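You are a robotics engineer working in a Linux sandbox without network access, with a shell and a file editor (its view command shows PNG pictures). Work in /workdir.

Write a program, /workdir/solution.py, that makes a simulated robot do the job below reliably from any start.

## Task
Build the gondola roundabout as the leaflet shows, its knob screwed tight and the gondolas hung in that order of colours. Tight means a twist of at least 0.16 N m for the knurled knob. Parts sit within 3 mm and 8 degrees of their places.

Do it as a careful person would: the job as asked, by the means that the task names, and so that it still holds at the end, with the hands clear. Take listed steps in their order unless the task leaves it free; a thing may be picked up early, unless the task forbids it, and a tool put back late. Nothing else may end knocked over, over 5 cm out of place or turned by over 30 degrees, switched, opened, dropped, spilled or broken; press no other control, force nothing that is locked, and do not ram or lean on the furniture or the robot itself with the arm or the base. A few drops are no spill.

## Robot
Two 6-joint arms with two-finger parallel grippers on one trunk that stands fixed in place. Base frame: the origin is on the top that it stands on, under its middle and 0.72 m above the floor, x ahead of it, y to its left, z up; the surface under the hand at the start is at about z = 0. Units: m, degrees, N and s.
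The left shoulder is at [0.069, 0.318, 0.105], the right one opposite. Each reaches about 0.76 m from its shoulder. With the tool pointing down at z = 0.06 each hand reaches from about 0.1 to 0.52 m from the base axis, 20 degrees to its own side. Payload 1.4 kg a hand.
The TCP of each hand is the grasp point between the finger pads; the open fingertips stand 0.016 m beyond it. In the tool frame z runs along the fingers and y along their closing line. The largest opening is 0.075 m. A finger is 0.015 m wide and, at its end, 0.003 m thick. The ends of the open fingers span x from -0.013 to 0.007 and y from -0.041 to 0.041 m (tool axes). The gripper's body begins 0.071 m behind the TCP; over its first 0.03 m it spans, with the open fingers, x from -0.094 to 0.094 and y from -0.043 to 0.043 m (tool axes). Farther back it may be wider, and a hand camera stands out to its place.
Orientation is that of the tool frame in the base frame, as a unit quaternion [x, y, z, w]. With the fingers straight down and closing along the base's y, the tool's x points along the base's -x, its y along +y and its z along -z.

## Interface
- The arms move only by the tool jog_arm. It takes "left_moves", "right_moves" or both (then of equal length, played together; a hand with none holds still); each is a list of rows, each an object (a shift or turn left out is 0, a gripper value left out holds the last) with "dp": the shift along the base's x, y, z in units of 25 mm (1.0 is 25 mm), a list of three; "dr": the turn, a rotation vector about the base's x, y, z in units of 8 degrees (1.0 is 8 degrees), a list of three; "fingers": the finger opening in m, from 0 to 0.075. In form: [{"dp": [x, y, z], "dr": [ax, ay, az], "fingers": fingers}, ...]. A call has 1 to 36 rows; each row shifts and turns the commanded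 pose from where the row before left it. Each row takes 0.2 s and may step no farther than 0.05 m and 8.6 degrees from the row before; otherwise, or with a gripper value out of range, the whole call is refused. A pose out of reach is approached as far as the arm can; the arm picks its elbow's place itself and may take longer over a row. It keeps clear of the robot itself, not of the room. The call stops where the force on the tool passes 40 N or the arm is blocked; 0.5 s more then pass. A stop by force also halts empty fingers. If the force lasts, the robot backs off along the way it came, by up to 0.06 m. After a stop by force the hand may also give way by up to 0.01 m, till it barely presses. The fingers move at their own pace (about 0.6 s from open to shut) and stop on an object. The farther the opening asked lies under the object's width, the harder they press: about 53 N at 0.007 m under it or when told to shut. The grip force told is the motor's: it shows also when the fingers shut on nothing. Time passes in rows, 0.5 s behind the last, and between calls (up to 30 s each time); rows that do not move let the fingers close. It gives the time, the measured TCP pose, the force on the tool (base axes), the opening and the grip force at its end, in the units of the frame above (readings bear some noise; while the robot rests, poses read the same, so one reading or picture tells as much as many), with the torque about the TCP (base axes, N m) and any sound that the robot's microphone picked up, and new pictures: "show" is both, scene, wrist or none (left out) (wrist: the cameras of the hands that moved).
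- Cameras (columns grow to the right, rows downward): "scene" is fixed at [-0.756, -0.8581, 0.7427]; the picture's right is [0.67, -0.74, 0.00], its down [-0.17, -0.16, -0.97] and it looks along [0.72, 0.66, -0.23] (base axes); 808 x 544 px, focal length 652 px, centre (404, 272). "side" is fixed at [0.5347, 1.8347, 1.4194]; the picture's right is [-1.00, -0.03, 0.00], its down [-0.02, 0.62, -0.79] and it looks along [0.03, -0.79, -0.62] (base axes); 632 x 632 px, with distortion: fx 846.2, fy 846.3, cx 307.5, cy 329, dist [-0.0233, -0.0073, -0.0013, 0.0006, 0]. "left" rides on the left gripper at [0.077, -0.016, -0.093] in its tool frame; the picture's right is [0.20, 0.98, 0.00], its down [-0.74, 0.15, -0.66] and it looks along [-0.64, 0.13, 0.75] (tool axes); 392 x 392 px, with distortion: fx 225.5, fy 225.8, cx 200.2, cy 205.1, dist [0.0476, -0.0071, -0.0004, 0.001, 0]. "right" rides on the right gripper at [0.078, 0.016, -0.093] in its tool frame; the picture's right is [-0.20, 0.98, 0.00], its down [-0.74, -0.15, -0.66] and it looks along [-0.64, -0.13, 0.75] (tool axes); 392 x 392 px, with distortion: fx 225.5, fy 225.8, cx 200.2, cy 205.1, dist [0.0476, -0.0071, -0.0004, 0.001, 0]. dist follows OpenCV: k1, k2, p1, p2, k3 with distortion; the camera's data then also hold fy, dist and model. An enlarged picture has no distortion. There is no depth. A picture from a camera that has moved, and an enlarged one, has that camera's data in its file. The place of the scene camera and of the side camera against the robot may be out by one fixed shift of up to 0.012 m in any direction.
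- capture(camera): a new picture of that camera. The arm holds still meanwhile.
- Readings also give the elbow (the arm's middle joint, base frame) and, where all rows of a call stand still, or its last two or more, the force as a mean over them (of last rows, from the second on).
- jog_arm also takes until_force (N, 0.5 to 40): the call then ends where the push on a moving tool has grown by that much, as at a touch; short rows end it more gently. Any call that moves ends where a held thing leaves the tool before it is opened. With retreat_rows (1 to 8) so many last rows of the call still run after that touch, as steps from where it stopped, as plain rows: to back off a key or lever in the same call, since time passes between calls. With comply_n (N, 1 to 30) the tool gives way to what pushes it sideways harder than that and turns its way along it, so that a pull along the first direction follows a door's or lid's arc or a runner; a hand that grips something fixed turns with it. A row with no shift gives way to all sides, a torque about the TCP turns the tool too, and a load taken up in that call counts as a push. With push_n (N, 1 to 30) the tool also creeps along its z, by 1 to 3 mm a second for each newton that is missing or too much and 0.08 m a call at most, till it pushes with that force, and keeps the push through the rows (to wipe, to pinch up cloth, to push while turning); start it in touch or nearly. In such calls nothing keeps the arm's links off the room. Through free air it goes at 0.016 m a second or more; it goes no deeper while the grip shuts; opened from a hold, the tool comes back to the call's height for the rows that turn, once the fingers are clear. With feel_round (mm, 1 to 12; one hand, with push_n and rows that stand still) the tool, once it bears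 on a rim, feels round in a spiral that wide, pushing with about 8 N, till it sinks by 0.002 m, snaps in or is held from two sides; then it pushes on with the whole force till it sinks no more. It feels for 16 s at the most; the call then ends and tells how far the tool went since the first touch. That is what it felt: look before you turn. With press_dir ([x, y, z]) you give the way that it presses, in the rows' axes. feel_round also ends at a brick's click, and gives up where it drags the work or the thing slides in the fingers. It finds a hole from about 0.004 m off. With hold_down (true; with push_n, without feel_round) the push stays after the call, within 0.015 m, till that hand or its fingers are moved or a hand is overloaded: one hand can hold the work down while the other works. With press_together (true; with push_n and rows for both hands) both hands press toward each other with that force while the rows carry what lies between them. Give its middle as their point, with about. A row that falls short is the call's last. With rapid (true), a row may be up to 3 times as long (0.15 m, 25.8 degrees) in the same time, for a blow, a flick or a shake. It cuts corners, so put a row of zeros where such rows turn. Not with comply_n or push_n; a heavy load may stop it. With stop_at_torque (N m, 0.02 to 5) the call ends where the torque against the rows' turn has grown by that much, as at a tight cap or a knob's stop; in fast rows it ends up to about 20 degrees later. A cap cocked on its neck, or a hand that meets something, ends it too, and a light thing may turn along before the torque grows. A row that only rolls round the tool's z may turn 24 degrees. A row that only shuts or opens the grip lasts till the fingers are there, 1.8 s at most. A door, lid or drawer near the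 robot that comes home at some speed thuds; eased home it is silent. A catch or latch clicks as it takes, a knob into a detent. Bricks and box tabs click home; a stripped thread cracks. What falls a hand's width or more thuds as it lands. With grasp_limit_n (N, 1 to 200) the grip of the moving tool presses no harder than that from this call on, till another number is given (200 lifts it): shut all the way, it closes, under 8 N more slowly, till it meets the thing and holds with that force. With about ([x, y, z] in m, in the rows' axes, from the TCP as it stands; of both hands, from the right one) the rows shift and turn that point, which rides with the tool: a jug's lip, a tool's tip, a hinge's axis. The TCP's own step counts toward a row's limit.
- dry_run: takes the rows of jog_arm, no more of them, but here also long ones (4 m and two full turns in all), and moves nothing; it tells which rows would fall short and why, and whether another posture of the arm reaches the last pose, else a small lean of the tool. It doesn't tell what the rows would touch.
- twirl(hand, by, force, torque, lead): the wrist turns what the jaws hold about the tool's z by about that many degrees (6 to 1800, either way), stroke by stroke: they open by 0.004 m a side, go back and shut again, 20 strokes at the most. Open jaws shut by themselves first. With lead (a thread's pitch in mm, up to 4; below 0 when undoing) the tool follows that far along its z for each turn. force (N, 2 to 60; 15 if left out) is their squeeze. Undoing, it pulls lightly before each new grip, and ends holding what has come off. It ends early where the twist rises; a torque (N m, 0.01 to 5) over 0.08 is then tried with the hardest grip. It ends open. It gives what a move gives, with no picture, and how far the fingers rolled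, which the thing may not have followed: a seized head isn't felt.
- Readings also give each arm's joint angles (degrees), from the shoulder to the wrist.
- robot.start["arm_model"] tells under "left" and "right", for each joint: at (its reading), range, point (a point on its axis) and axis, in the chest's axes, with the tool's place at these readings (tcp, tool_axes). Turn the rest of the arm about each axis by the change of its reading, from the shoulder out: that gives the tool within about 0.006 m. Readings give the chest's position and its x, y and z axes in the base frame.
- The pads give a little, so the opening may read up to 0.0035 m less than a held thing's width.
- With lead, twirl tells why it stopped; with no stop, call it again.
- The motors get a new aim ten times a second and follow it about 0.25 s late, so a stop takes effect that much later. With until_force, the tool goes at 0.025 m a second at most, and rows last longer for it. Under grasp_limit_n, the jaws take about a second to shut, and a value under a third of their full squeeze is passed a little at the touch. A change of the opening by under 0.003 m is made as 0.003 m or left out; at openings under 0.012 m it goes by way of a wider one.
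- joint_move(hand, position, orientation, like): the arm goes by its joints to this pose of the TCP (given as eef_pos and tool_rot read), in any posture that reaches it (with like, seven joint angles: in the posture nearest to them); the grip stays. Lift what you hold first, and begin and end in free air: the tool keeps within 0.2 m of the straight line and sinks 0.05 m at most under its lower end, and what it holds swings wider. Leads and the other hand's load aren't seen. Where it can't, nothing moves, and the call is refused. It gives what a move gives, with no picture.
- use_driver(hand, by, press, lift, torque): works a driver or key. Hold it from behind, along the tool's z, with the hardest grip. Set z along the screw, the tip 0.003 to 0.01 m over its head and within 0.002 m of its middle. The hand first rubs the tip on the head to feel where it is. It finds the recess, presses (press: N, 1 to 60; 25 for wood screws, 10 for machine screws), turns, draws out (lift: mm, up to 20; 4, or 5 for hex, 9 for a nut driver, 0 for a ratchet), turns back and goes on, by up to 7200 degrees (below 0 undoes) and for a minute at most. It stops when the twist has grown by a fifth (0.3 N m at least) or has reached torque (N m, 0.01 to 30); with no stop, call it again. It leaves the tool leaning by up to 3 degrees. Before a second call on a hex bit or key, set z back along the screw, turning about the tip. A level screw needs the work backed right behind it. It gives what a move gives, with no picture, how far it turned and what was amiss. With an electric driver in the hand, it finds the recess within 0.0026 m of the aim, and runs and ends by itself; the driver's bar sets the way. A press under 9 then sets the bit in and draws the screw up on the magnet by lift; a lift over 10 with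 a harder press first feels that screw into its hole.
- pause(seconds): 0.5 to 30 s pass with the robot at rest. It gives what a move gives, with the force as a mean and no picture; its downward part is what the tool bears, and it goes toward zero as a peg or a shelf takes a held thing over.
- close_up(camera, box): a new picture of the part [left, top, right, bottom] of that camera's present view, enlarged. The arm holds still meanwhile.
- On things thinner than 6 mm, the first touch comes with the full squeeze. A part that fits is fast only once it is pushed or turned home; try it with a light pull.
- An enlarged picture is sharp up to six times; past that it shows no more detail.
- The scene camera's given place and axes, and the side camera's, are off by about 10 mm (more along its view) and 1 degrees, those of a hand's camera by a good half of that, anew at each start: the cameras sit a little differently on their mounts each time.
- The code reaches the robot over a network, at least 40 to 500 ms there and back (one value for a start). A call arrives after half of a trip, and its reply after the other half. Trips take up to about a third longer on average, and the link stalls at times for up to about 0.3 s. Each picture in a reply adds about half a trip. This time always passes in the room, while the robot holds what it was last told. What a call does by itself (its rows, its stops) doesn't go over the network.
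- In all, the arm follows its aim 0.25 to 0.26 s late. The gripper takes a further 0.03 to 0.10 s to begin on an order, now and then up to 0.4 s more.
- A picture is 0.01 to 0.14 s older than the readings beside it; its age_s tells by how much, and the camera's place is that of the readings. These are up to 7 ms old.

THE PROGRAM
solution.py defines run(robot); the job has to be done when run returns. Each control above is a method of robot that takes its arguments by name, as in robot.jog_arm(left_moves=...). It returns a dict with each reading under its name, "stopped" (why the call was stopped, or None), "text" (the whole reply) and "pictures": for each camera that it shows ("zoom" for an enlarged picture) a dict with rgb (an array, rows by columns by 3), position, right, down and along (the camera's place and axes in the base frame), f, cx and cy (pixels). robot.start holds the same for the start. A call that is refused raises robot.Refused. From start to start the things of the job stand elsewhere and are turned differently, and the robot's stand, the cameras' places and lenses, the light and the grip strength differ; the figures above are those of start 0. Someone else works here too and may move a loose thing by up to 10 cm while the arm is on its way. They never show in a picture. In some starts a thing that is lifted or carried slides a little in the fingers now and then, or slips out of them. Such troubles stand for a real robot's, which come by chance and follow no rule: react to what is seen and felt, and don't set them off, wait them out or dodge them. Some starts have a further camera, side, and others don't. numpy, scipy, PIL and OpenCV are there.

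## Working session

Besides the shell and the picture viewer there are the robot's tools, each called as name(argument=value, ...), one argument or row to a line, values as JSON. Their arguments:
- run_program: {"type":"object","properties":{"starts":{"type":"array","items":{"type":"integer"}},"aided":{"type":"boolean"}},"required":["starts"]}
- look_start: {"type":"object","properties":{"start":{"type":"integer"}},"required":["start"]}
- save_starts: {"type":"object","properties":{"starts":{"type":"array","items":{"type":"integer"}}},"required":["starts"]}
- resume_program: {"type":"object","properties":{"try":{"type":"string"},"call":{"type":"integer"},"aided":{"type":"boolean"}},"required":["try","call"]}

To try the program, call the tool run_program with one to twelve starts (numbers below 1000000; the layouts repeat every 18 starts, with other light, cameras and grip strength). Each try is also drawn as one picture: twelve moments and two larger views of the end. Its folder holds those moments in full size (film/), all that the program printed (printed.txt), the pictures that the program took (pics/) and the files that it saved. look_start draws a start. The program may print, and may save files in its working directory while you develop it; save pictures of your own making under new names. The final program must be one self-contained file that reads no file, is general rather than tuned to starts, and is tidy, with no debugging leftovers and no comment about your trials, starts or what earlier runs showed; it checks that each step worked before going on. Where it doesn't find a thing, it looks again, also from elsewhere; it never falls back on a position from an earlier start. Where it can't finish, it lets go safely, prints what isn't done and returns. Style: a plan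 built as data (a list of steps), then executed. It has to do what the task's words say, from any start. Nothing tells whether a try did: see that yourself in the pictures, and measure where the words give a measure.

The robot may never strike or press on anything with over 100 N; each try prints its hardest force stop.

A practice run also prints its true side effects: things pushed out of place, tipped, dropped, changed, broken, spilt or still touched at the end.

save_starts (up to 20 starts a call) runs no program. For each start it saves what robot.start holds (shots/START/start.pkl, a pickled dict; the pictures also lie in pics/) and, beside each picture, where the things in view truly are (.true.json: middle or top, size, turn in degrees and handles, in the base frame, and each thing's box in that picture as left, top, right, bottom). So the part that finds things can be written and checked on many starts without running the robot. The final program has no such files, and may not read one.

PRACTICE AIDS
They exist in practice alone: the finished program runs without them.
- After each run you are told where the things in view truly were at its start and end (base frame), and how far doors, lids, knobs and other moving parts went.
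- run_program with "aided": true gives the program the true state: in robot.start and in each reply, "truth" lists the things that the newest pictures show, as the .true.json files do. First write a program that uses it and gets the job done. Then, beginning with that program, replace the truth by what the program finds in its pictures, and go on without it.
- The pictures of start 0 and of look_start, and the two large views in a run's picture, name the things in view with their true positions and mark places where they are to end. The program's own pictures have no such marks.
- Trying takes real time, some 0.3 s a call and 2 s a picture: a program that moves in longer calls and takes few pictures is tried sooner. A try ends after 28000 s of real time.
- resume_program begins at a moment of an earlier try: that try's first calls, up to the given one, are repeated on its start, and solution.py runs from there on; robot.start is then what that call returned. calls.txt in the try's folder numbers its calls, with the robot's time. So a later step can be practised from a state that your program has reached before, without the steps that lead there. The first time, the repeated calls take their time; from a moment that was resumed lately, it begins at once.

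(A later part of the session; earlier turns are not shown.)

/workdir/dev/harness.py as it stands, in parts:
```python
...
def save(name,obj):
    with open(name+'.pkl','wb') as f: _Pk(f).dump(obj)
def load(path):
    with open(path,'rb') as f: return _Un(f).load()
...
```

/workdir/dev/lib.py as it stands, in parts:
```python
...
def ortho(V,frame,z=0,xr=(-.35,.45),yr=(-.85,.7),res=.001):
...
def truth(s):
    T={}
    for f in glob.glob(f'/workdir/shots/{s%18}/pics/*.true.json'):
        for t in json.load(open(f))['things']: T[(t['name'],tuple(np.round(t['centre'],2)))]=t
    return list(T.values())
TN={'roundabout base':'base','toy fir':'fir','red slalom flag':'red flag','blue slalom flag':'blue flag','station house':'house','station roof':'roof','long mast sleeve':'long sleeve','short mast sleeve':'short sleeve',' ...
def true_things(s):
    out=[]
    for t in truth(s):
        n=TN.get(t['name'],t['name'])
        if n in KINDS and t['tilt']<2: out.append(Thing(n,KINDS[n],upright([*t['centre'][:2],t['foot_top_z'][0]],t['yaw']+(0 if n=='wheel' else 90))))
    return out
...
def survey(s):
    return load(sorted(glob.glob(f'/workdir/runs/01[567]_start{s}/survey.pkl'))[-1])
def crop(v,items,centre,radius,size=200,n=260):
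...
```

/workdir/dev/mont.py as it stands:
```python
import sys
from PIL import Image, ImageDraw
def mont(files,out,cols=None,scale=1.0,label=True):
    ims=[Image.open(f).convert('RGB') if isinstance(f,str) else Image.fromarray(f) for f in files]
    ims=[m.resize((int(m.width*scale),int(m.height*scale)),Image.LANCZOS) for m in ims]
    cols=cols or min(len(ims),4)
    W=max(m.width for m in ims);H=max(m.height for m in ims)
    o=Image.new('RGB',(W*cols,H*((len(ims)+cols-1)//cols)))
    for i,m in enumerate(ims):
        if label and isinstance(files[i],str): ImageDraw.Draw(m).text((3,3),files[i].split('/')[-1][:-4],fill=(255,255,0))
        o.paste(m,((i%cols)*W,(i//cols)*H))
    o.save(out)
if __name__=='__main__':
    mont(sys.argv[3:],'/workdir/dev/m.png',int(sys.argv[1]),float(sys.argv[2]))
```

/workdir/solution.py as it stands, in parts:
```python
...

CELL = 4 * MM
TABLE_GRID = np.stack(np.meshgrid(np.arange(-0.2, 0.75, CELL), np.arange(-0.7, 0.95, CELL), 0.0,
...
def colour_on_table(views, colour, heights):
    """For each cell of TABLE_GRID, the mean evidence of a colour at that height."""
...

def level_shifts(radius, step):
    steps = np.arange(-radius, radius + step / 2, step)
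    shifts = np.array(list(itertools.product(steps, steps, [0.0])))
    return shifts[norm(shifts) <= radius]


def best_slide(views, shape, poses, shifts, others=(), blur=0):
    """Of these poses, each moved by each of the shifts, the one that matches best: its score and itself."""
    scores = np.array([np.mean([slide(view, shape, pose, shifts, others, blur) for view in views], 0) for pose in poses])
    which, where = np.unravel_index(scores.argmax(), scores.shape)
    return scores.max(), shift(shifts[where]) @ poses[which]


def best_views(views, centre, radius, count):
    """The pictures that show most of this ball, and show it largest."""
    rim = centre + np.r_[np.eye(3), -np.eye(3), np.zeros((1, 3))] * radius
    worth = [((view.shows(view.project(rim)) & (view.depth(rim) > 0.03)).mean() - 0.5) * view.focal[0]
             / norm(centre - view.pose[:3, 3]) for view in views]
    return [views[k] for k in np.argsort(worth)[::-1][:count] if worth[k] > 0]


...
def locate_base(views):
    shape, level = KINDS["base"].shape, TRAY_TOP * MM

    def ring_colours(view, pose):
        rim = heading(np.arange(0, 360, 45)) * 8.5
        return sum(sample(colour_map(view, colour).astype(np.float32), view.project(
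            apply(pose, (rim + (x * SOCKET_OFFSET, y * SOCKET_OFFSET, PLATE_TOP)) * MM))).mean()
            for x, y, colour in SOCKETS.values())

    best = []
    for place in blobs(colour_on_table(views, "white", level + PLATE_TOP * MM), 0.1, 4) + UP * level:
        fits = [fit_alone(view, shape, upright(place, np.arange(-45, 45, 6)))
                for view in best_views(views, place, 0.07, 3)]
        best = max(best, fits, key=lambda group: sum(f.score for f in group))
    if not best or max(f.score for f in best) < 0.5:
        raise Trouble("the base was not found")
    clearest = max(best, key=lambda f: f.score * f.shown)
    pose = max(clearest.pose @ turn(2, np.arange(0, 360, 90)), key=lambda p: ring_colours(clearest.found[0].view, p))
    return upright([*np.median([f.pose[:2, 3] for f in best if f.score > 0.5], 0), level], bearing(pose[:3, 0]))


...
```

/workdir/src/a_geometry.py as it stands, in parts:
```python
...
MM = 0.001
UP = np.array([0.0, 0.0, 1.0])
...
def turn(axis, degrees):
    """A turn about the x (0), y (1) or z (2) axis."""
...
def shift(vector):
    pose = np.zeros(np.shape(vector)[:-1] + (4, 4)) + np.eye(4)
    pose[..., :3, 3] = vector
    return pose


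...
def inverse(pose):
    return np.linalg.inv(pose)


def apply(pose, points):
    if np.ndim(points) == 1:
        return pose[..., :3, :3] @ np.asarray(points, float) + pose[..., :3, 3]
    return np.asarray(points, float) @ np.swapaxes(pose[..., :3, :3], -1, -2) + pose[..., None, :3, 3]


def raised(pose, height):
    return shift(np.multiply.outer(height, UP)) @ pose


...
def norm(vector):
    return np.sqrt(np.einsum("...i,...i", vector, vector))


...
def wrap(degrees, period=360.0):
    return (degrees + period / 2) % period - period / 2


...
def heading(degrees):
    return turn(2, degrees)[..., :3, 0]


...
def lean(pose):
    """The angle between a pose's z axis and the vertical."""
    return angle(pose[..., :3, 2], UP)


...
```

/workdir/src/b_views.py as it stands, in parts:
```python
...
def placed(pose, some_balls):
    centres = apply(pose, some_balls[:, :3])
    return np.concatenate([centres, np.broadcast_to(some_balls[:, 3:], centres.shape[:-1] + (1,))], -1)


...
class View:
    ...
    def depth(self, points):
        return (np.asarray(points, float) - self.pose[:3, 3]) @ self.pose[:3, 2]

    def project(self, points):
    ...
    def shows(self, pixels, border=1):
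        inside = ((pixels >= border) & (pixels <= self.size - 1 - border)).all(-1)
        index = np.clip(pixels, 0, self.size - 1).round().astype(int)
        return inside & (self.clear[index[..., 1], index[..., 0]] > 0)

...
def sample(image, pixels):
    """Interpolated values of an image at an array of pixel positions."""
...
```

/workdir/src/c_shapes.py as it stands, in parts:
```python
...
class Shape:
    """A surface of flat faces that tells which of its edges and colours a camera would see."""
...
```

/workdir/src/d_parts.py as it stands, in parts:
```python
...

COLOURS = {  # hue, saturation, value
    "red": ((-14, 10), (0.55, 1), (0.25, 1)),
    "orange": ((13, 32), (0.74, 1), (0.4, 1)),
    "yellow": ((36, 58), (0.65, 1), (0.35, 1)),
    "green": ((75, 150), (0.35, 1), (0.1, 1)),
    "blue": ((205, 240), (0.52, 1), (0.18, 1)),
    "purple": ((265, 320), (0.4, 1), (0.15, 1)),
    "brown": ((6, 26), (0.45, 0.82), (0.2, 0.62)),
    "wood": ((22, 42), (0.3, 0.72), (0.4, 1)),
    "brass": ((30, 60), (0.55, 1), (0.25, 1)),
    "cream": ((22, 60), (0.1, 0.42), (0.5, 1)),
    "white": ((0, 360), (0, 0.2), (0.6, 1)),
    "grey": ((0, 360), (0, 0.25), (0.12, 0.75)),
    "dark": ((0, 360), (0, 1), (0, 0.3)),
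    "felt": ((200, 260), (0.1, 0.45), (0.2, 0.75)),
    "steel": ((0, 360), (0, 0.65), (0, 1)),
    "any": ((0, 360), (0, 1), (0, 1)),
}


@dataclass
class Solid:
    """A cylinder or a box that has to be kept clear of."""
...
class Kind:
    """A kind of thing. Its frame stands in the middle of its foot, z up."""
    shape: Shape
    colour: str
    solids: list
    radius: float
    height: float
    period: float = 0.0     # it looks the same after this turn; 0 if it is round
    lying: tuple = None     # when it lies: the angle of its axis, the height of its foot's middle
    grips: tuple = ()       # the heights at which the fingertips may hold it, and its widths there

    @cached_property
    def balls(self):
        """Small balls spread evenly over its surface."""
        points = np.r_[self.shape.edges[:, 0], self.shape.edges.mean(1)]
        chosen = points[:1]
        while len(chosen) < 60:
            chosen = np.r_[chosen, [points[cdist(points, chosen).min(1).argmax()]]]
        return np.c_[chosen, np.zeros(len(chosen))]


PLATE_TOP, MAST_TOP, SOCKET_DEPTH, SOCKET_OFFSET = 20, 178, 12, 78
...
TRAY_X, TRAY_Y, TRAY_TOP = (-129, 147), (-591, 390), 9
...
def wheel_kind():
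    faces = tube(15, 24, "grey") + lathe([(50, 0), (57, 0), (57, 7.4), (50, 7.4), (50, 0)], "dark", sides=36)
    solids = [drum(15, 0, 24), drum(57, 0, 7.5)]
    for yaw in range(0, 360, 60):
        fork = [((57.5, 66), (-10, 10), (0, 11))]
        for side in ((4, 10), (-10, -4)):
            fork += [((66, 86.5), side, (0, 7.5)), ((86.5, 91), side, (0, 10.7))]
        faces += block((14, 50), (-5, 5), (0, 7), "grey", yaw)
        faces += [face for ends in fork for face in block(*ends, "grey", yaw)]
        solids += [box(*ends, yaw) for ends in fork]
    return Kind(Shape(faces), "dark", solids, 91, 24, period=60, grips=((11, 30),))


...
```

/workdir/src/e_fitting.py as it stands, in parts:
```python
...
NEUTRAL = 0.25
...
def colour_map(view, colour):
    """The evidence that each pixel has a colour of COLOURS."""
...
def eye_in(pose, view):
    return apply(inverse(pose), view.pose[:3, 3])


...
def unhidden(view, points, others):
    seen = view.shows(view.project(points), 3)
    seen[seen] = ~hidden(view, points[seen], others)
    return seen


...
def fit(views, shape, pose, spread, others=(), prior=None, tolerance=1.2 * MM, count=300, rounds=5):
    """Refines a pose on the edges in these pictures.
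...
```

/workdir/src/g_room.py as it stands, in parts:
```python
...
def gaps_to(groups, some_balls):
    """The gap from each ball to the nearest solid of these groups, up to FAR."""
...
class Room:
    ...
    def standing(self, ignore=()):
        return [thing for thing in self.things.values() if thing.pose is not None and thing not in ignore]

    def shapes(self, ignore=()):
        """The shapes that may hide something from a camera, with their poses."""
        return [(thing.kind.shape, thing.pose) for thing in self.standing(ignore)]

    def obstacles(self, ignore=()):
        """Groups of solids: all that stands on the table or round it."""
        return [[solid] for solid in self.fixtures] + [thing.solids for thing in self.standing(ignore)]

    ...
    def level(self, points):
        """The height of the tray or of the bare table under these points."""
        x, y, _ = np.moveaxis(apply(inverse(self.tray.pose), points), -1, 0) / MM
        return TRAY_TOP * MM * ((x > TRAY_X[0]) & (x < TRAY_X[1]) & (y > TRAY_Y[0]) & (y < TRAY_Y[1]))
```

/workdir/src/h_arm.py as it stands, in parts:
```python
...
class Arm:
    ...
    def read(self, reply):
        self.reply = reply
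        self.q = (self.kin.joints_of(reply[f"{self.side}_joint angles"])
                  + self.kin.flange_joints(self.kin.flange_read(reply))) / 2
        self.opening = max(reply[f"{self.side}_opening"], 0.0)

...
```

View /workdir/dev/m.png

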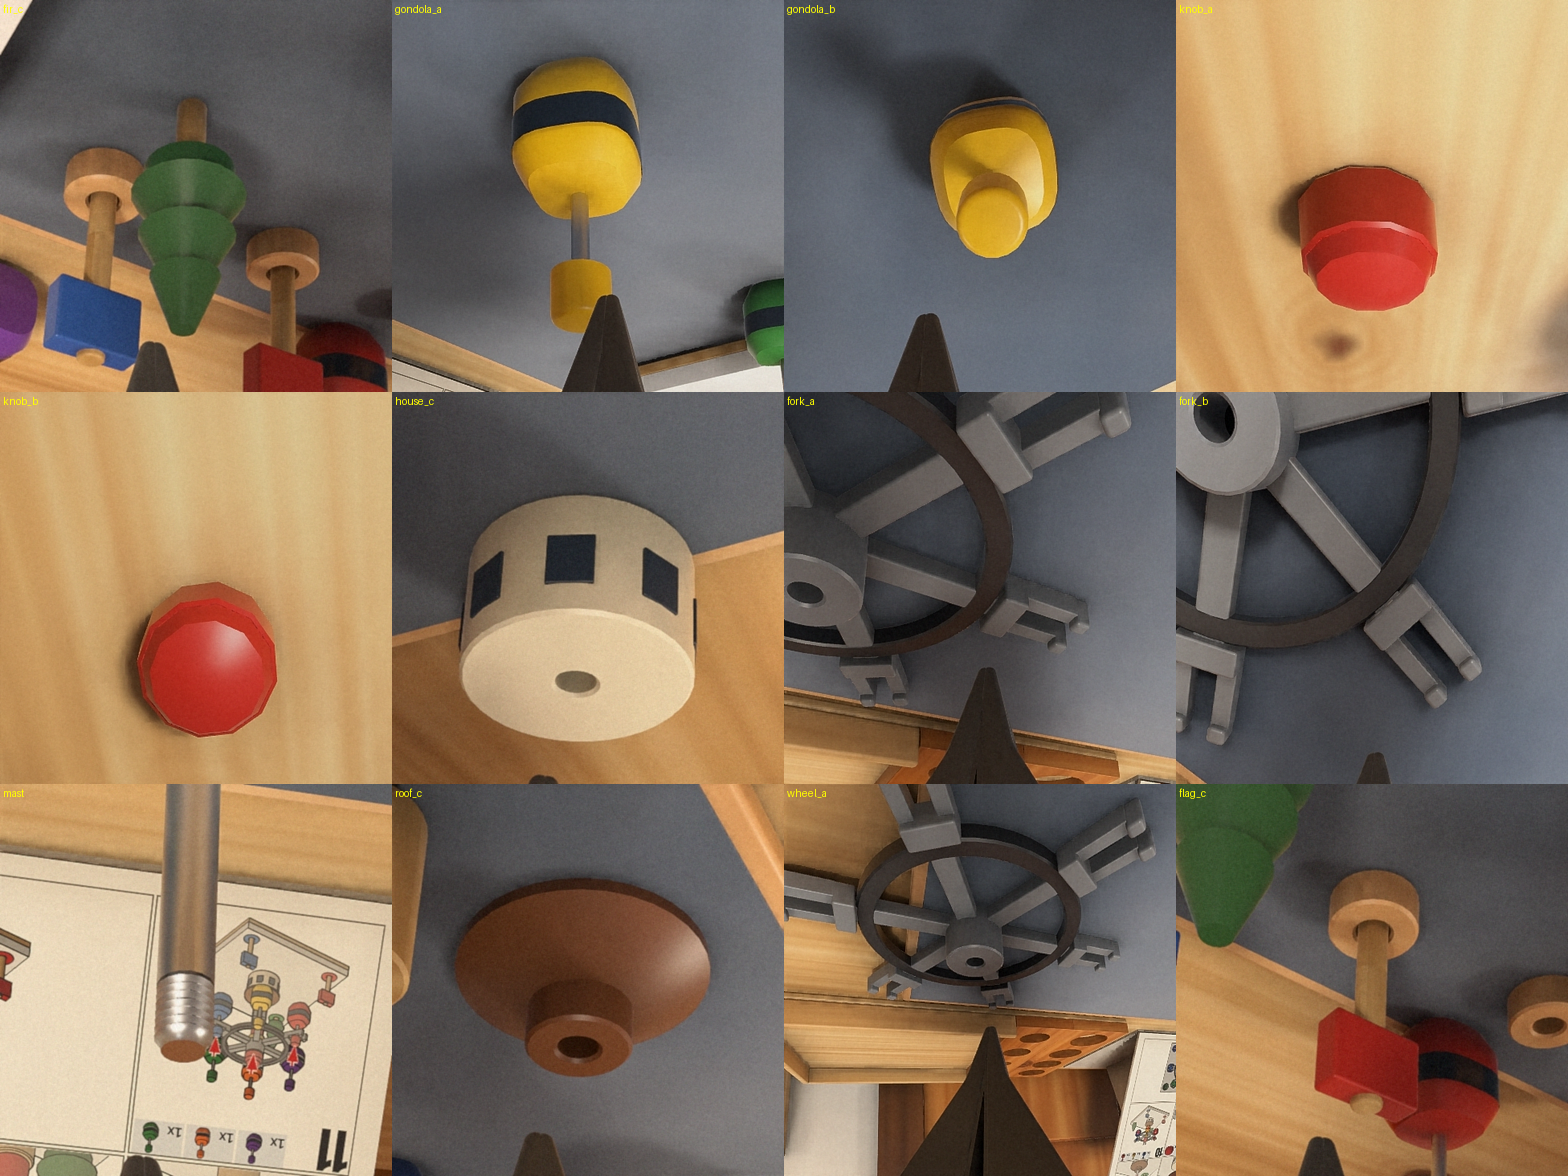

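```bash
cd /workdir && python3 - <<'E'
import re
p='src/f_finding.py';s=open(p).read()
a=s.index('CELL = 4 * MM');b=s.index('def level_shifts')
s=s[:a]+'''CELL = 5 * MM
TABLE_GRID = np.stack(np.meshgrid(np.arange(-0.2, 0.75, CELL), np.arange(-0.7, 0.95, CELL), 0.0,
                                  indexing="ij"), -1)[:, :, 0]


def colour_at(views, colour, points):
    """How far the pictures agree that these points have a colour."""
    total, count = np.zeros(points.shape[:-1]), np.full(points.shape[:-1], 0.3)
    for view in views:
        distance = norm(points - view.pose[:3, 3])
        near = (distance < 0.65) & (view.depth(points) > 0.6 * distance)
        if near.any():
            pixels = view.project(points[near])
            shown = view.shows(pixels)
            total[near] += shown * sample(colour_map(view, colour).astype(np.float32) / 100 + NEUTRAL, pixels)
            count[near] += shown
    return total / count


def blobs(heat, radius, count):
    """The places of the strongest spots of about this radius in a map over TABLE_GRID; NaN is unknown."""
    known = np.isfinite(heat).astype(float)
    inner, outer = (cv2.GaussianBlur(np.nan_to_num(heat), (0, 0), size) / (cv2.GaussianBlur(known, (0, 0), size) + 0.1)
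                    for size in (0.6 * radius / CELL, 1.5 * radius / CELL))
    spots = (inner - 0.9 * outer) * known
    peaks = (spots == ndimage.maximum_filter(spots, int(2 * radius / CELL) | 1)) & (spots > max(0.02, 0.3 * spots.max()))
    return TABLE_GRID[peaks][np.argsort(-spots[peaks])[:count]]


'''+s[b:]
s=s.replace('''colour_on_table(views, "white", level + PLATE_TOP * MM)''','''colour_at(views, "white", TABLE_GRID + UP * (level + PLATE_TOP * MM))''')
s=s.rstrip('\n')+'''


STANDING = (0.02, 0.02, 1.5 * MM, 1, 1, 20)
LYING = (0.02, 0.02, 3 * MM, 8, 8, 20)
SURE, LIKELY = 0.45, 0.27    # scores of a fit


def resting_poses(kind, place, levels, manner):
    """The poses in which a part may rest with its colour over this place."""
    if manner == "standing":
        poses = turn(2, np.arange(0, kind.period or 1, min(30, 400 / kind.radius)))
    elif manner == "lying" and kind.lying:
        poses = raised(turn(2, np.arange(0, 360, 18)) @ turn(1, kind.lying[0]), kind.lying[1] * MM)
    elif manner == "leaning" and len(levels) > 1 and not kind.period:
        poses, levels = turn(2, np.arange(0, 360, 45)) @ turn(1, min(450 / kind.radius, 25)), [0.7 * max(levels)]
    else:
        return []
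    poses = np.concatenate([raised(poses, level) for level in levels])
    return shift((place - apply(poses, kind.spot)) * (1, 1, 0)) @ poses


def guesses(room, kind, views, cells):
    """Yields fits of a kind of part at likely places among these cells, the cheaply found ones first."""
    others, floor = room.shapes(), TABLE_GRID[cells] + np.outer(room.level(TABLE_GRID[cells]), UP)

    def heat_at(height):
        heat = np.full(cells.shape, np.nan)
        heat[cells] = colour_at(views, kind.colour, floor + UP * height)
        return heat

    def fits(places, manner, reach, view_count):
        slid = []
        for place in places:
            levels = np.unique(room.level(place + heading(np.arange(0, 360, 45)) * min(kind.radius, 30) * MM))
            poses = resting_poses(kind, place, levels, manner)
            near = best_views(views, place + kind.spot, 0.7 * kind.shape.reach, 5)
            if len(poses) and len(near) > 1:
                slid.append((*best_slide(near[:view_count], kind.shape, poses, level_shifts(reach, 1.2 * MM), others, 1), near))
        for _, pose, near in sorted(slid, key=lambda entry: -entry[0])[:3]:
            yield fit(near, kind.shape, pose, STANDING if manner == "standing" else LYING, others, tolerance=2 * MM, count=150)

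    radius, heat = min(kind.radius, 60) * MM, heat_at(kind.spot[2])
    yield from fits(blobs(heat, radius, 5), "standing", 0.016 + radius / 4, 4)
    yield from fits(blobs(heat_at(min(radius, 0.02)), radius, 3), "lying", 0.016, 3)
    yield from fits(blobs(heat, radius, 5), "leaning", 0.016, 3)
    tiles = TABLE_GRID[::7, ::7][ndimage.maximum_filter(np.nan_to_num(heat), 7)[::7, ::7] > 0.55]
    swept = list(fits(tiles, "standing", 0.026, 2))
    yield from swept
    yield from fits([found.pose[:3, 3] * (1, 1, 0) for found in swept], "leaning", 0.016, 3)


def locate_part(room, kind, views, cells):
    """The best fit of a kind of part on the free ones among these cells of TABLE_GRID, or None."""
    best = None
    for found in guesses(room, kind, views, cells & room.vacant(TABLE_GRID)):
        if found.score > (best.score if best else LIKELY) and room.has_space(kind, found.pose):
            best = found
            if best.score > SURE:
                break
    return best


'''
open(p,'w').write(s)
p='src/d_parts.py';s=open(p).read()
s=s.replace('''    @cached_property
    def balls(self):''','''    @cached_property
    def spot(self):
        """The middle of what has its colour."""
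        own = self.shape.colours == self.colour
        return np.average(self.shape.centres[own], 0, self.shape.areas[own]) * UP

    @cached_property
    def balls(self):''')
s=s.replace('''"brown": ((6, 26), (0.45, 0.82), (0.2, 0.62))''','''"brown": ((6, 24), (0.4, 0.82), (0.15, 0.62))''')
open(p,'w').write(s)
p='src/g_room.py';s=open(p).read()
s=s.rstrip('\n')+'''

    def vacant(self, places):
        """Where nothing is known to stand."""
        return gaps_to(self.obstacles(), np.insert(places + UP * 0.016, 3, 0.0, -1)) > 3 * MM

    def has_space(self, kind, pose):
        return gaps_to(self.obstacles(), placed(pose, kind.balls)).min() > -3 * MM


'''
open(p,'w').write(s)
E
cd dev && cat > t16.py <<'E'
from lib import *
ORDER=[c+" gondola" for c in ("blue","yellow","red","purple","orange","green")]+["wheel","blue flag","red flag","fir 1","fir 2","knob","short sleeve","roof","house","long sleeve","ring"]
ims=[]
for s in map(int,sys.argv[1:]):
    S=survey(s);room=S.room;t0=time.time();out=[]
    b=[t for t in true_things(s) if t.name=='base'][0];G=room.base.pose@inverse(b.pose);TT=[(TN.get(t['name'],t['name']),apply(G,t['centre'])) for t in truth(s)]
    V=S.views[:10]+S.views[18:]
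    for n in ORDER:
        t=room.things[n];t1=time.time()
        f=locate_part(room,t.kind,V,np.ones(TABLE_GRID.shape[:2],bool))
        if f: t.pose=f.pose
        e=min([norm(c-t.middle)*1000 for m,c in TT if m==n.rstrip(' 12')] or [-1]) if f else 999
        out.append('%s %.2f'%(n[:3]+n.split()[-1][:1],f.score if f else 0)+(' L%d'%lean(f.pose) if f and lean(f.pose)>5 else '')+(' E%d'%e if e>7 else '')+(' T%d'%(time.time()-t1) if time.time()-t1>3 else ''))
        if f and (f.score<.4 or e>7): ims.append(crop(f.found[0].view,[(t.kind.shape,f.pose)],t.middle,t.kind.shape.reach*1.3,150));cv2.putText(ims[-1],'%d %.2f'%(s,f.score),(2,12),0,.45,(255,255,255))
    print(s,'%.0fs'%(time.time()-t0),'|'.join(out),flush=True);save(f'/workdir/dev/found{s}',S)
mont(ims,f'm{sys.argv[1]}.png',10)
E
(python3 t16.py 0 1 2 3 4 5 6 7 8 > o1.txt &  python3 t16.py 9 10 11 12 13 14 15 16 17 > o2.txt; wait); cat o1.txt o2.txt
```

```text
Still running in the background as job /tmp/bash_jobs.1000/50282623f713 (pid 4224).
```

```bash
cd /workdir/dev; cat o1.txt o2.txt; top -bn1 | head -12
```

```text
0 85s blug 0.41|yelg 0.67|redg 0.52|purg 0.00 E999|orag 0.58|greg 0.59|whew 0.53 T64|bluf 0.00 E999|redf 0.00 E999 T3|fir1 0.31|fir2 0.29 T3|knok 0.55|shos 0.62|roor 0.56|houh 0.65|lons 0.69|rinr 0.56
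1 79s blug 0.44|yelg 0.68|redg 0.57|purg 0.56|orag 0.49 L90|greg 0.58|whew 0.52 T58|bluf 0.00 E999 T3|redf 0.42|fir1 0.39 T3|fir2 0.33 T3|knok 0.55|shos 0.82|roor 0.67|houh 0.75 L20|lons 0.64|rinr 0.64
2 23s blug 0.46 L89|yelg 0.73|redg 0.57|purg 0.00 E999|orag 0.47|greg 0.65|whew 0.49|bluf 0.00 E999|redf 0.46|fir1 0.41 T4|fir2 0.41 T4|knok 0.56|shos 0.54 L90|roor 0.74|houh 0.90|lons 0.85|rinr 0.67
3 75s blug 0.34|yelg 0.56|redg 0.51|purg 0.56|orag 0.64|greg 0.69|whew 0.55 T47|bluf 0.32|redf 0.40 T4|fir1 0.32|fir2 0.00 E999|knok 0.60|shos 0.76|roor 0.55|houh 0.54|lons 0.69|rinr 0.00 E999 T8
4 108s blug 0.40|yelg 0.67|redg 0.48 L90|purg 0.52 L90|orag 0.63|greg 0.49|whew 0.45 T68|bluf 0.00 E999 T3|redf 0.29 L90 E806 T3|fir1 0.44|fir2 0.39|knok 0.60|shos 0.73|roor 0.74|houh 0.78|lons 0.63 T9|rinr 0.48 T9
5 70s blug 0.40|yelg 0.68|redg 0.57|purg 0.54|orag 0.46 L90|greg 0.54|whew 0.50 T43|bluf 0.00 E999|redf 0.37|fir1 0.31|fir2 0.00 E999|knok 0.65|shos 0.73|roor 0.69|houh 0.66|lons 0.70|rinr 0.56 T8
6 51s blug 0.58|yelg 0.66|redg 0.58 L90|purg 0.64|orag 0.62 L91|greg 0.68|whew 0.50 T31|bluf 0.44|redf 0.48|fir1 0.34 T3|fir2 0.31 T3|knok 0.53|shos 0.66|roor 0.63|houh 0.71|lons 0.92|rinr 0.71
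7 24s blug 0.41 L90|yelg 0.73|redg 0.66|purg 0.64|orag 0.72|greg 0.62|whew 0.59|bluf 0.40|redf 0.51|fir1 0.43 T4|fir2 0.41 T3|knok 0.56|shos 0.00 E999|roor 0.75|houh 0.76|lons 0.89|rinr 0.68
9 79s blug 0.46 L90|yelg 0.66|redg 0.62|purg 0.58|orag 0.61|greg 0.71|whew 0.48 T56|bluf 0.00 E999|redf 0.58|fir1 0.49|fir2 0.44|knok 0.52|shos 0.67|roor 0.65|houh 0.68|lons 0.83|rinr 0.52 T11
10 67s blug 0.62|yelg 0.66|redg 0.62 L91|purg 0.61|orag 0.40 L92|greg 0.51|whew 0.43 T47|bluf 0.00 E999|redf 0.51|fir1 0.45|fir2 0.38 T3|knok 0.55|shos 0.75|roor 0.73|houh 0.68|lons 0.87|rinr 0.68
11 70s blug 0.41|yelg 0.64|redg 0.60|purg 0.62|orag 0.65|greg 0.52|whew 0.47 T44|bluf 0.39 T3|redf 0.30 L81 E810 T3|fir1 0.34|fir2 0.00 E999|knok 0.54 T4|shos 0.78|roor 0.75|houh 0.79|lons 0.85|rinr 0.66
12 24s blug 0.52|yelg 0.66|redg 0.66|purg 0.63|orag 0.64|greg 0.55|whew 0.59|bluf 0.00 E999|redf 0.60|fir1 0.44 T4|fir2 0.41 T4|knok 0.51|shos 0.61|roor 0.78|houh 0.71|lons 0.90|rinr 0.80
13 80s blug 0.49|yelg 0.70|redg 0.68|purg 0.56|orag 0.71|greg 0.56|whew 0.48 T48|bluf 0.00 E999|redf 0.57|fir1 0.44 T3|fir2 0.37 T6|knok 0.71|shos 0.70|roor 0.78|houh 0.78|lons 0.58 T13|rinr 0.71
14 60s blug 0.47|yelg 0.67|redg 0.61|purg 0.68|orag 0.66|greg 0.67|whew 0.45 T46|bluf 0.00 E999|redf 0.47|fir1 0.41|fir2 0.00 E999|knok 0.61|shos 0.74|roor 0.74|houh 0.69|lons 0.85|rinr 0.54
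15 19s blug 0.47|yelg 0.70|redg 0.58|purg 0.59|orag 0.52 L90|greg 0.65|whew 0.57|bluf 0.00 E999|redf 0.00 E999 T3|fir1 0.42|fir2 0.38|knok 0.69|shos 0.83|roor 0.74|houh 0.79|lons 0.88|rinr 0.60
16 75s blug 0.55|yelg 0.71|redg 0.57|purg 0.58|orag 0.65|greg 0.66|whew 0.40 T35|bluf 0.45|redf 0.53|fir1 0.44|fir2 0.42|knok 0.46|shos 0.48|roor 0.72|houh 0.47 T8|lons 0.68 T11|rinr 0.43 T7
17 86s blug 0.51 L91|yelg 0.68|redg 0.56|purg 0.59|orag 0.43|greg 0.61|whew 0.43 T65|bluf 0.39|redf 0.49 T4|fir1 0.38|fir2 0.35|knok 0.53|shos 0.52|roor 0.61|houh 0.73 L17|lons 0.72|rinr 0.52
top - 07:39:29 up  1:50,  0 users,  load average: 1.66, 1.77, 1.31
Tasks: 83 total, 2 running, 81 sleep, 0 d-sleep, 0 stopped, 0 zombie
%Cpu(s): 50.0 us,  2.5 sy,  0.0 ni, 47.5 id,  0.0 wa,  0.0 hi,  0.0 si,  0.0 st 
MiB Mem :   3984.7 total,   2727.6 free,    591.9 used,    893.9 buff/cache     
MiB Swap:      0.0 total,      0.0 free,      0.0 used.   3392.8 avail Mem 

  PID USER      PR  NI    VIRT    RES    SHR S  %CPU  %MEM     TIME+ COMMAND
 4229 agent     20   0  611272 296028  56040 R  98.6   7.3   9:38.34 python3.13
    1 root      10 -10   66460  13816  10196 S   0.0   0.3   0:40.67 process_a+
    2 root      20   0       0      0      0 S   0.0   0.0   0:00.00 kthreadd
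    3 root      20   0       0      0      0 S   0.0   0.0   0:00.00 pool_work+
    4 root       0 -20       0      0      0 I   0.0   0.0   0:00.00 kworker/R+
```

```bash
cd /workdir/dev; sleep 20; tail -1 o1.txt; kill -- -$(cat /tmp/bash_jobs.1000/50282623f713/pid) 2>/dev/null; cat > t17.py <<'E'
from lib import *
import collections
C=collections.defaultdict(list)
for s in range(18):
    if not os.path.exists(f'found{s}.pkl'):continue
    S=load(f'found{s}.pkl');room=S.room;V=S.views[:10]+S.views[18:]
    H={v:cv2.cvtColor(cv2.GaussianBlur(v.rgb,(0,0),.7),cv2.COLOR_RGB2HSV_FULL) for v in V}
    for t in room.standing():
        if t.name=='red flag' and s in(4,11):continue
        for v in best_views(V,t.middle,.02,5):
            skin,col=t.kind.shape.skin(eye_in(t.pose,v),60);X=apply(t.pose,skin);m=unhidden(v,X,room.shapes([t]));px=v.project(X[m]).round().astype(int)
            for c,(u,w) in zip(col[m],px): C[(c,t.name.split()[-1] if 'fir' not in t.name else 'fir')].append(H[v][w,u]*np.array([360/256,1/255,1/255]))
for k in sorted(C):
    a=np.array(C[k]);mid=np.mean(COLOURS[k[0]][0]) if COLOURS[k[0]][0]!=(0,360) else 0;a[:,0]=wrap(a[:,0]-mid)+mid
    P=np.percentile(a,[4,15,50,85,96],0);print(k[0],k[1],len(a),'h',P[:,0].round().astype(int),'s',P[:,1].round(2),'v',P[:,2].round(2))
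E
timeout 300 python3 t17.py
```

```text
8 75s blug 0.46|yelg 0.68|redg 0.59 L90|purg 0.62|orag 0.66|greg 0.56|whew 0.47 T43|bluf 0.00 E999|redf 0.32 L93 E629|fir1 0.40 T4|fir2 0.40 T4|knok 0.69|shos 0.00 E999 T3|roor 0.65|houh 0.86|lons 0.87|rinr 0.48 T7
blue base 1 h [233 233 233 233 233] s [0.23 0.23 0.23 0.23 0.23] v [0.57 0.57 0.57 0.57 0.57]
blue flag 908 h [219 221 224 240 349] s [0.16 0.28 0.54 0.63 0.67] v [0.22 0.28 0.42 0.51 0.56]
blue gondola 3853 h [219 221 224 236 328] s [0.17 0.31 0.5  0.58 0.62] v [0.15 0.22 0.34 0.45 0.52]
brass ring 4564 h [30 32 37 41 55] s [0.1  0.53 0.76 0.85 0.91] v [0.22 0.34 0.47 0.84 0.99]
brown roof 4867 h [17 20 21 22 22] s [0.32 0.45 0.6  0.68 0.72] v [0.22 0.26 0.35 0.45 0.54]
cream house 4067 h [27 30 34 37 41] s [0.2  0.24 0.29 0.35 0.4 ] v [0.24 0.42 0.75 0.88 0.94]
dark gondola 2622 h [-141 -128    6   41  142] s [0.12 0.25 0.45 0.72 0.8 ] v [0.08 0.11 0.18 0.33 0.47]
dark wheel 1300 h [-100    0   22   30   37] s [0.03 0.07 0.14 0.27 0.42] v [0.1  0.14 0.2  0.28 0.36]
felt tray 1617 h [202 212 225 280 360] s [0.02 0.04 0.08 0.15 0.2 ] v [0.22 0.29 0.37 0.45 0.5 ]
green base 77 h [ 90  95 103 108 112] s [0.31 0.4  0.51 0.56 0.59] v [0.28 0.33 0.4  0.47 0.52]
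green fir 7577 h [ 48  70  96 107 112] s [0.29 0.36 0.44 0.5  0.56] v [0.15 0.2  0.27 0.34 0.41]
green gondola 4101 h [ 90 103 110 118 128] s [0.29 0.44 0.53 0.58 0.61] v [0.17 0.23 0.35 0.49 0.58]
grey wheel 3152 h [-140    0   25   35   48] s [0.02 0.04 0.09 0.17 0.27] v [0.16 0.25 0.39 0.51 0.58]
orange gondola 3990 h [18 20 22 24 25] s [0.64 0.77 0.85 0.89 0.91] v [0.29 0.45 0.65 0.81 0.93]
purple gondola 3640 h [277 284 291 301 322] s [0.31 0.42 0.49 0.53 0.55] v [0.19 0.26 0.36 0.46 0.52]
red base 57 h [3 4 6 6 8] s [0.54 0.58 0.68 0.76 0.79] v [0.49 0.56 0.71 0.81 0.88]
red flag 2054 h [ 3  4  6 10 15] s [0.6  0.71 0.8  0.84 0.86] v [0.32 0.44 0.6  0.69 0.76]
red gondola 4030 h [ 1  3  4  7 13] s [0.56 0.71 0.8  0.84 0.87] v [0.26 0.38 0.56 0.7  0.8 ]
red knob 4928 h [ 3  4  6 11 20] s [0.46 0.58 0.75 0.82 0.86] v [0.26 0.38 0.65 0.85 0.95]
red sleeve 4794 h [ 0  3  4 10 15] s [0.45 0.58 0.71 0.8  0.85] v [0.21 0.31 0.55 0.76 0.9 ]
steel base 95 h [-31  18  25  31  35] s [0.03 0.09 0.18 0.33 0.46] v [0.31 0.41 0.57 0.74 0.83]
steel gondola 1084 h [-134  -65   21   44  112] s [0.15 0.31 0.53 0.83 0.91] v [0.2  0.25 0.36 0.51 0.62]
white base 4344 h [18 25 30 39 60] s [0.04 0.08 0.13 0.18 0.2 ] v [0.56 0.75 0.88 0.98 1.  ]
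wood fir 536 h [13 27 31 48 74] s [0.2  0.31 0.49 0.61 0.68] v [0.16 0.2  0.29 0.4  0.51]
wood flag 1419 h [ 8 21 28 31 32] s [0.29 0.46 0.56 0.63 0.7 ] v [0.24 0.36 0.54 0.75 0.83]
wood sleeve 4953 h [27 30 31 32 35] s [0.38 0.44 0.53 0.59 0.66] v [0.29 0.39 0.62 0.82 0.92]
wood tray 6 h [27 28 28 30 30] s [0.53 0.53 0.54 0.55 0.57] v [0.64 0.65 0.68 0.83 0.84]
yellow gondola 3958 h [35 37 39 44 46] s [0.53 0.72 0.85 0.9  0.93] v [0.32 0.45 0.64 0.84 0.96]
```

```bash
cd /workdir && python3 - <<'E'
p='src/d_parts.py';s=open(p).read()
a=s.index('COLOURS = {');b=s.index('@dataclass\nclass Solid')
s=s[:a]+'''COLOURS = {  # hue, saturation, value
    "red": ((-10, 10), (0.55, 1), (0.22, 1)),
    "orange": ((15, 27), (0.77, 1), (0.35, 1)),
    "yellow": ((36, 52), (0.7, 1), (0.32, 1)),
    "green": ((72, 135), (0.35, 0.75), (0.12, 0.8)),
    "blue": ((212, 238), (0.42, 0.85), (0.16, 0.8)),
    "purple": ((275, 315), (0.36, 0.75), (0.16, 0.8)),
    "brown": ((14, 23), (0.42, 0.75), (0.18, 0.56)),
    "wood": ((27, 36), (0.38, 0.68), (0.3, 1)),
    "brass": ((33, 48), (0.68, 1), (0.28, 1)),
    "cream": ((26, 46), (0.18, 0.37), (0.35, 1)),
    "white": ((0, 360), (0, 0.2), (0.6, 1)),
    "grey": ((-10, 60), (0.04, 0.25), (0.12, 0.58)),
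    "dark": ((0, 360), (0, 1), (0, 0.3)),
    "felt": ((0, 360), (0, 0.25), (0.2, 0.55)),
    "steel": ((0, 360), (0, 0.65), (0, 1)),
    "any": ((0, 360), (0, 1), (0, 1)),
}


'''+s[b:]
s=s.replace('Kind(Shape(faces), "dark", solids, 91','Kind(Shape(faces), "grey", solids, 91')
open(p,'w').write(s)
p='src/g_room.py';s=open(p).read()
a=s.index('    def vacant')
s=s[:a]+'''    def vacant(self, points):
        """Where nothing is known to stand."""
        return gaps_to(self.obstacles(), np.insert(points, 3, 0.0, -1)) > 3 * MM

    def has_space(self, kind, pose):
        return gaps_to([thing.solids for thing in self.standing()], placed(pose, kind.balls)).min() > -4 * MM


'''
open(p,'w').write(s)
p='src/f_finding.py';s=open(p).read()
s=s.replace("cells & room.vacant(TABLE_GRID))","cells & room.vacant(TABLE_GRID + UP * TRAY_TOP * MM + kind.spot))")
s=s.replace("min(30, 400 / kind.radius)","min(30, 600 / kind.radius)")
s=s.replace('''    tiles = TABLE_GRID[::7, ::7][ndimage.maximum_filter(np.nan_to_num(heat), 7)[::7, ::7] > 0.55]
    swept = list(fits(tiles, "standing", 0.026, 2))
''','''    step = max(7, round(kind.radius * MM / CELL))
    tiles = TABLE_GRID[::step, ::step][ndimage.maximum_filter(np.nan_to_num(heat), step)[::step, ::step] > 0.4]
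    swept = list(fits(tiles, "standing", 0.75 * step * CELL, 2))
''')
open(p,'w').write(s)
E
cd dev; cat > t18.py <<'E'
from lib import *
ims=[]
for s,n in ((5,'fir'),(11,'fir'),(14,'fir'),(3,'fir'),(3,'ring'),(8,'short'),(7,'short')):
    S=survey(s);room=S.room;b=[t for t in true_things(s) if t.name=='base'][0];G=room.base.pose@inverse(b.pose)
    for t in truth(s):
        if n in t['name'] and (n!='fir' or t['tilt']>10 or s==3):
            print(s,t)
            c=apply(G,t['centre']);vs=best_views(S.views,c,.03,6)
            ims+=[crop(v,[],c,.05,200) for v in vs]+[np.zeros((200,200,3),np.uint8)]*(6-len(vs))
mont(ims,'m.png',6)
mont([ortho(survey(s).views,np.eye(4),.02,(-.15,.68),(-.55,.85),.0018) for s in (3,4,7,9,10,12,13,15,17)],'m2.png',2,.9)
E
timeout 300 python3 t18.py
```

```text
5 {'name': 'toy fir', 'centre': [0.49, 0.324, 0.014], 'size': [0.03, 0.03, 0.069], 'yaw': 92.0, 'tilt': 102, 'foot_top_z': [-0.01, 0.037], 'box': [199, 177, 225, 217]}
11 {'name': 'toy fir', 'centre': [0.485, 0.567, 0.014], 'size': [0.03, 0.03, 0.069], 'yaw': -112.0, 'tilt': 102, 'foot_top_z': [-0.014, 0.042], 'box': [112, 277, 133, 297]}
14 {'name': 'toy fir', 'centre': [0.376, 0.664, 0.014], 'size': [0.03, 0.03, 0.069], 'yaw': 53.0, 'tilt': 102, 'foot_top_z': [-0.01, 0.038], 'box': [191, 231, 243, 255]}
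3 {'name': 'toy fir', 'centre': [0.42, 0.526, 0.035], 'size': [0.03, 0.03, 0.069], 'yaw': 129.0, 'tilt': 0, 'foot_top_z': [0.0, 0.069]}
3 {'name': 'toy fir', 'centre': [0.33, 0.568, 0.044], 'size': [0.03, 0.03, 0.069], 'yaw': 83.0, 'tilt': 0, 'foot_top_z': [0.009, 0.078]}
3 {'name': 'bearing ring', 'centre': [0.144, -0.184, 0.014], 'size': [0.026, 0.025, 0.009], 'yaw': -103.0, 'tilt': 0, 'foot_top_z': [0.009, 0.018]}
8 {'name': 'short mast sleeve', 'centre': [0.201, -0.133, 0.01], 'size': [0.02, 0.019, 0.024], 'yaw': -90.0, 'tilt': 90, 'foot_top_z': [-0.003, 0.022]}
```

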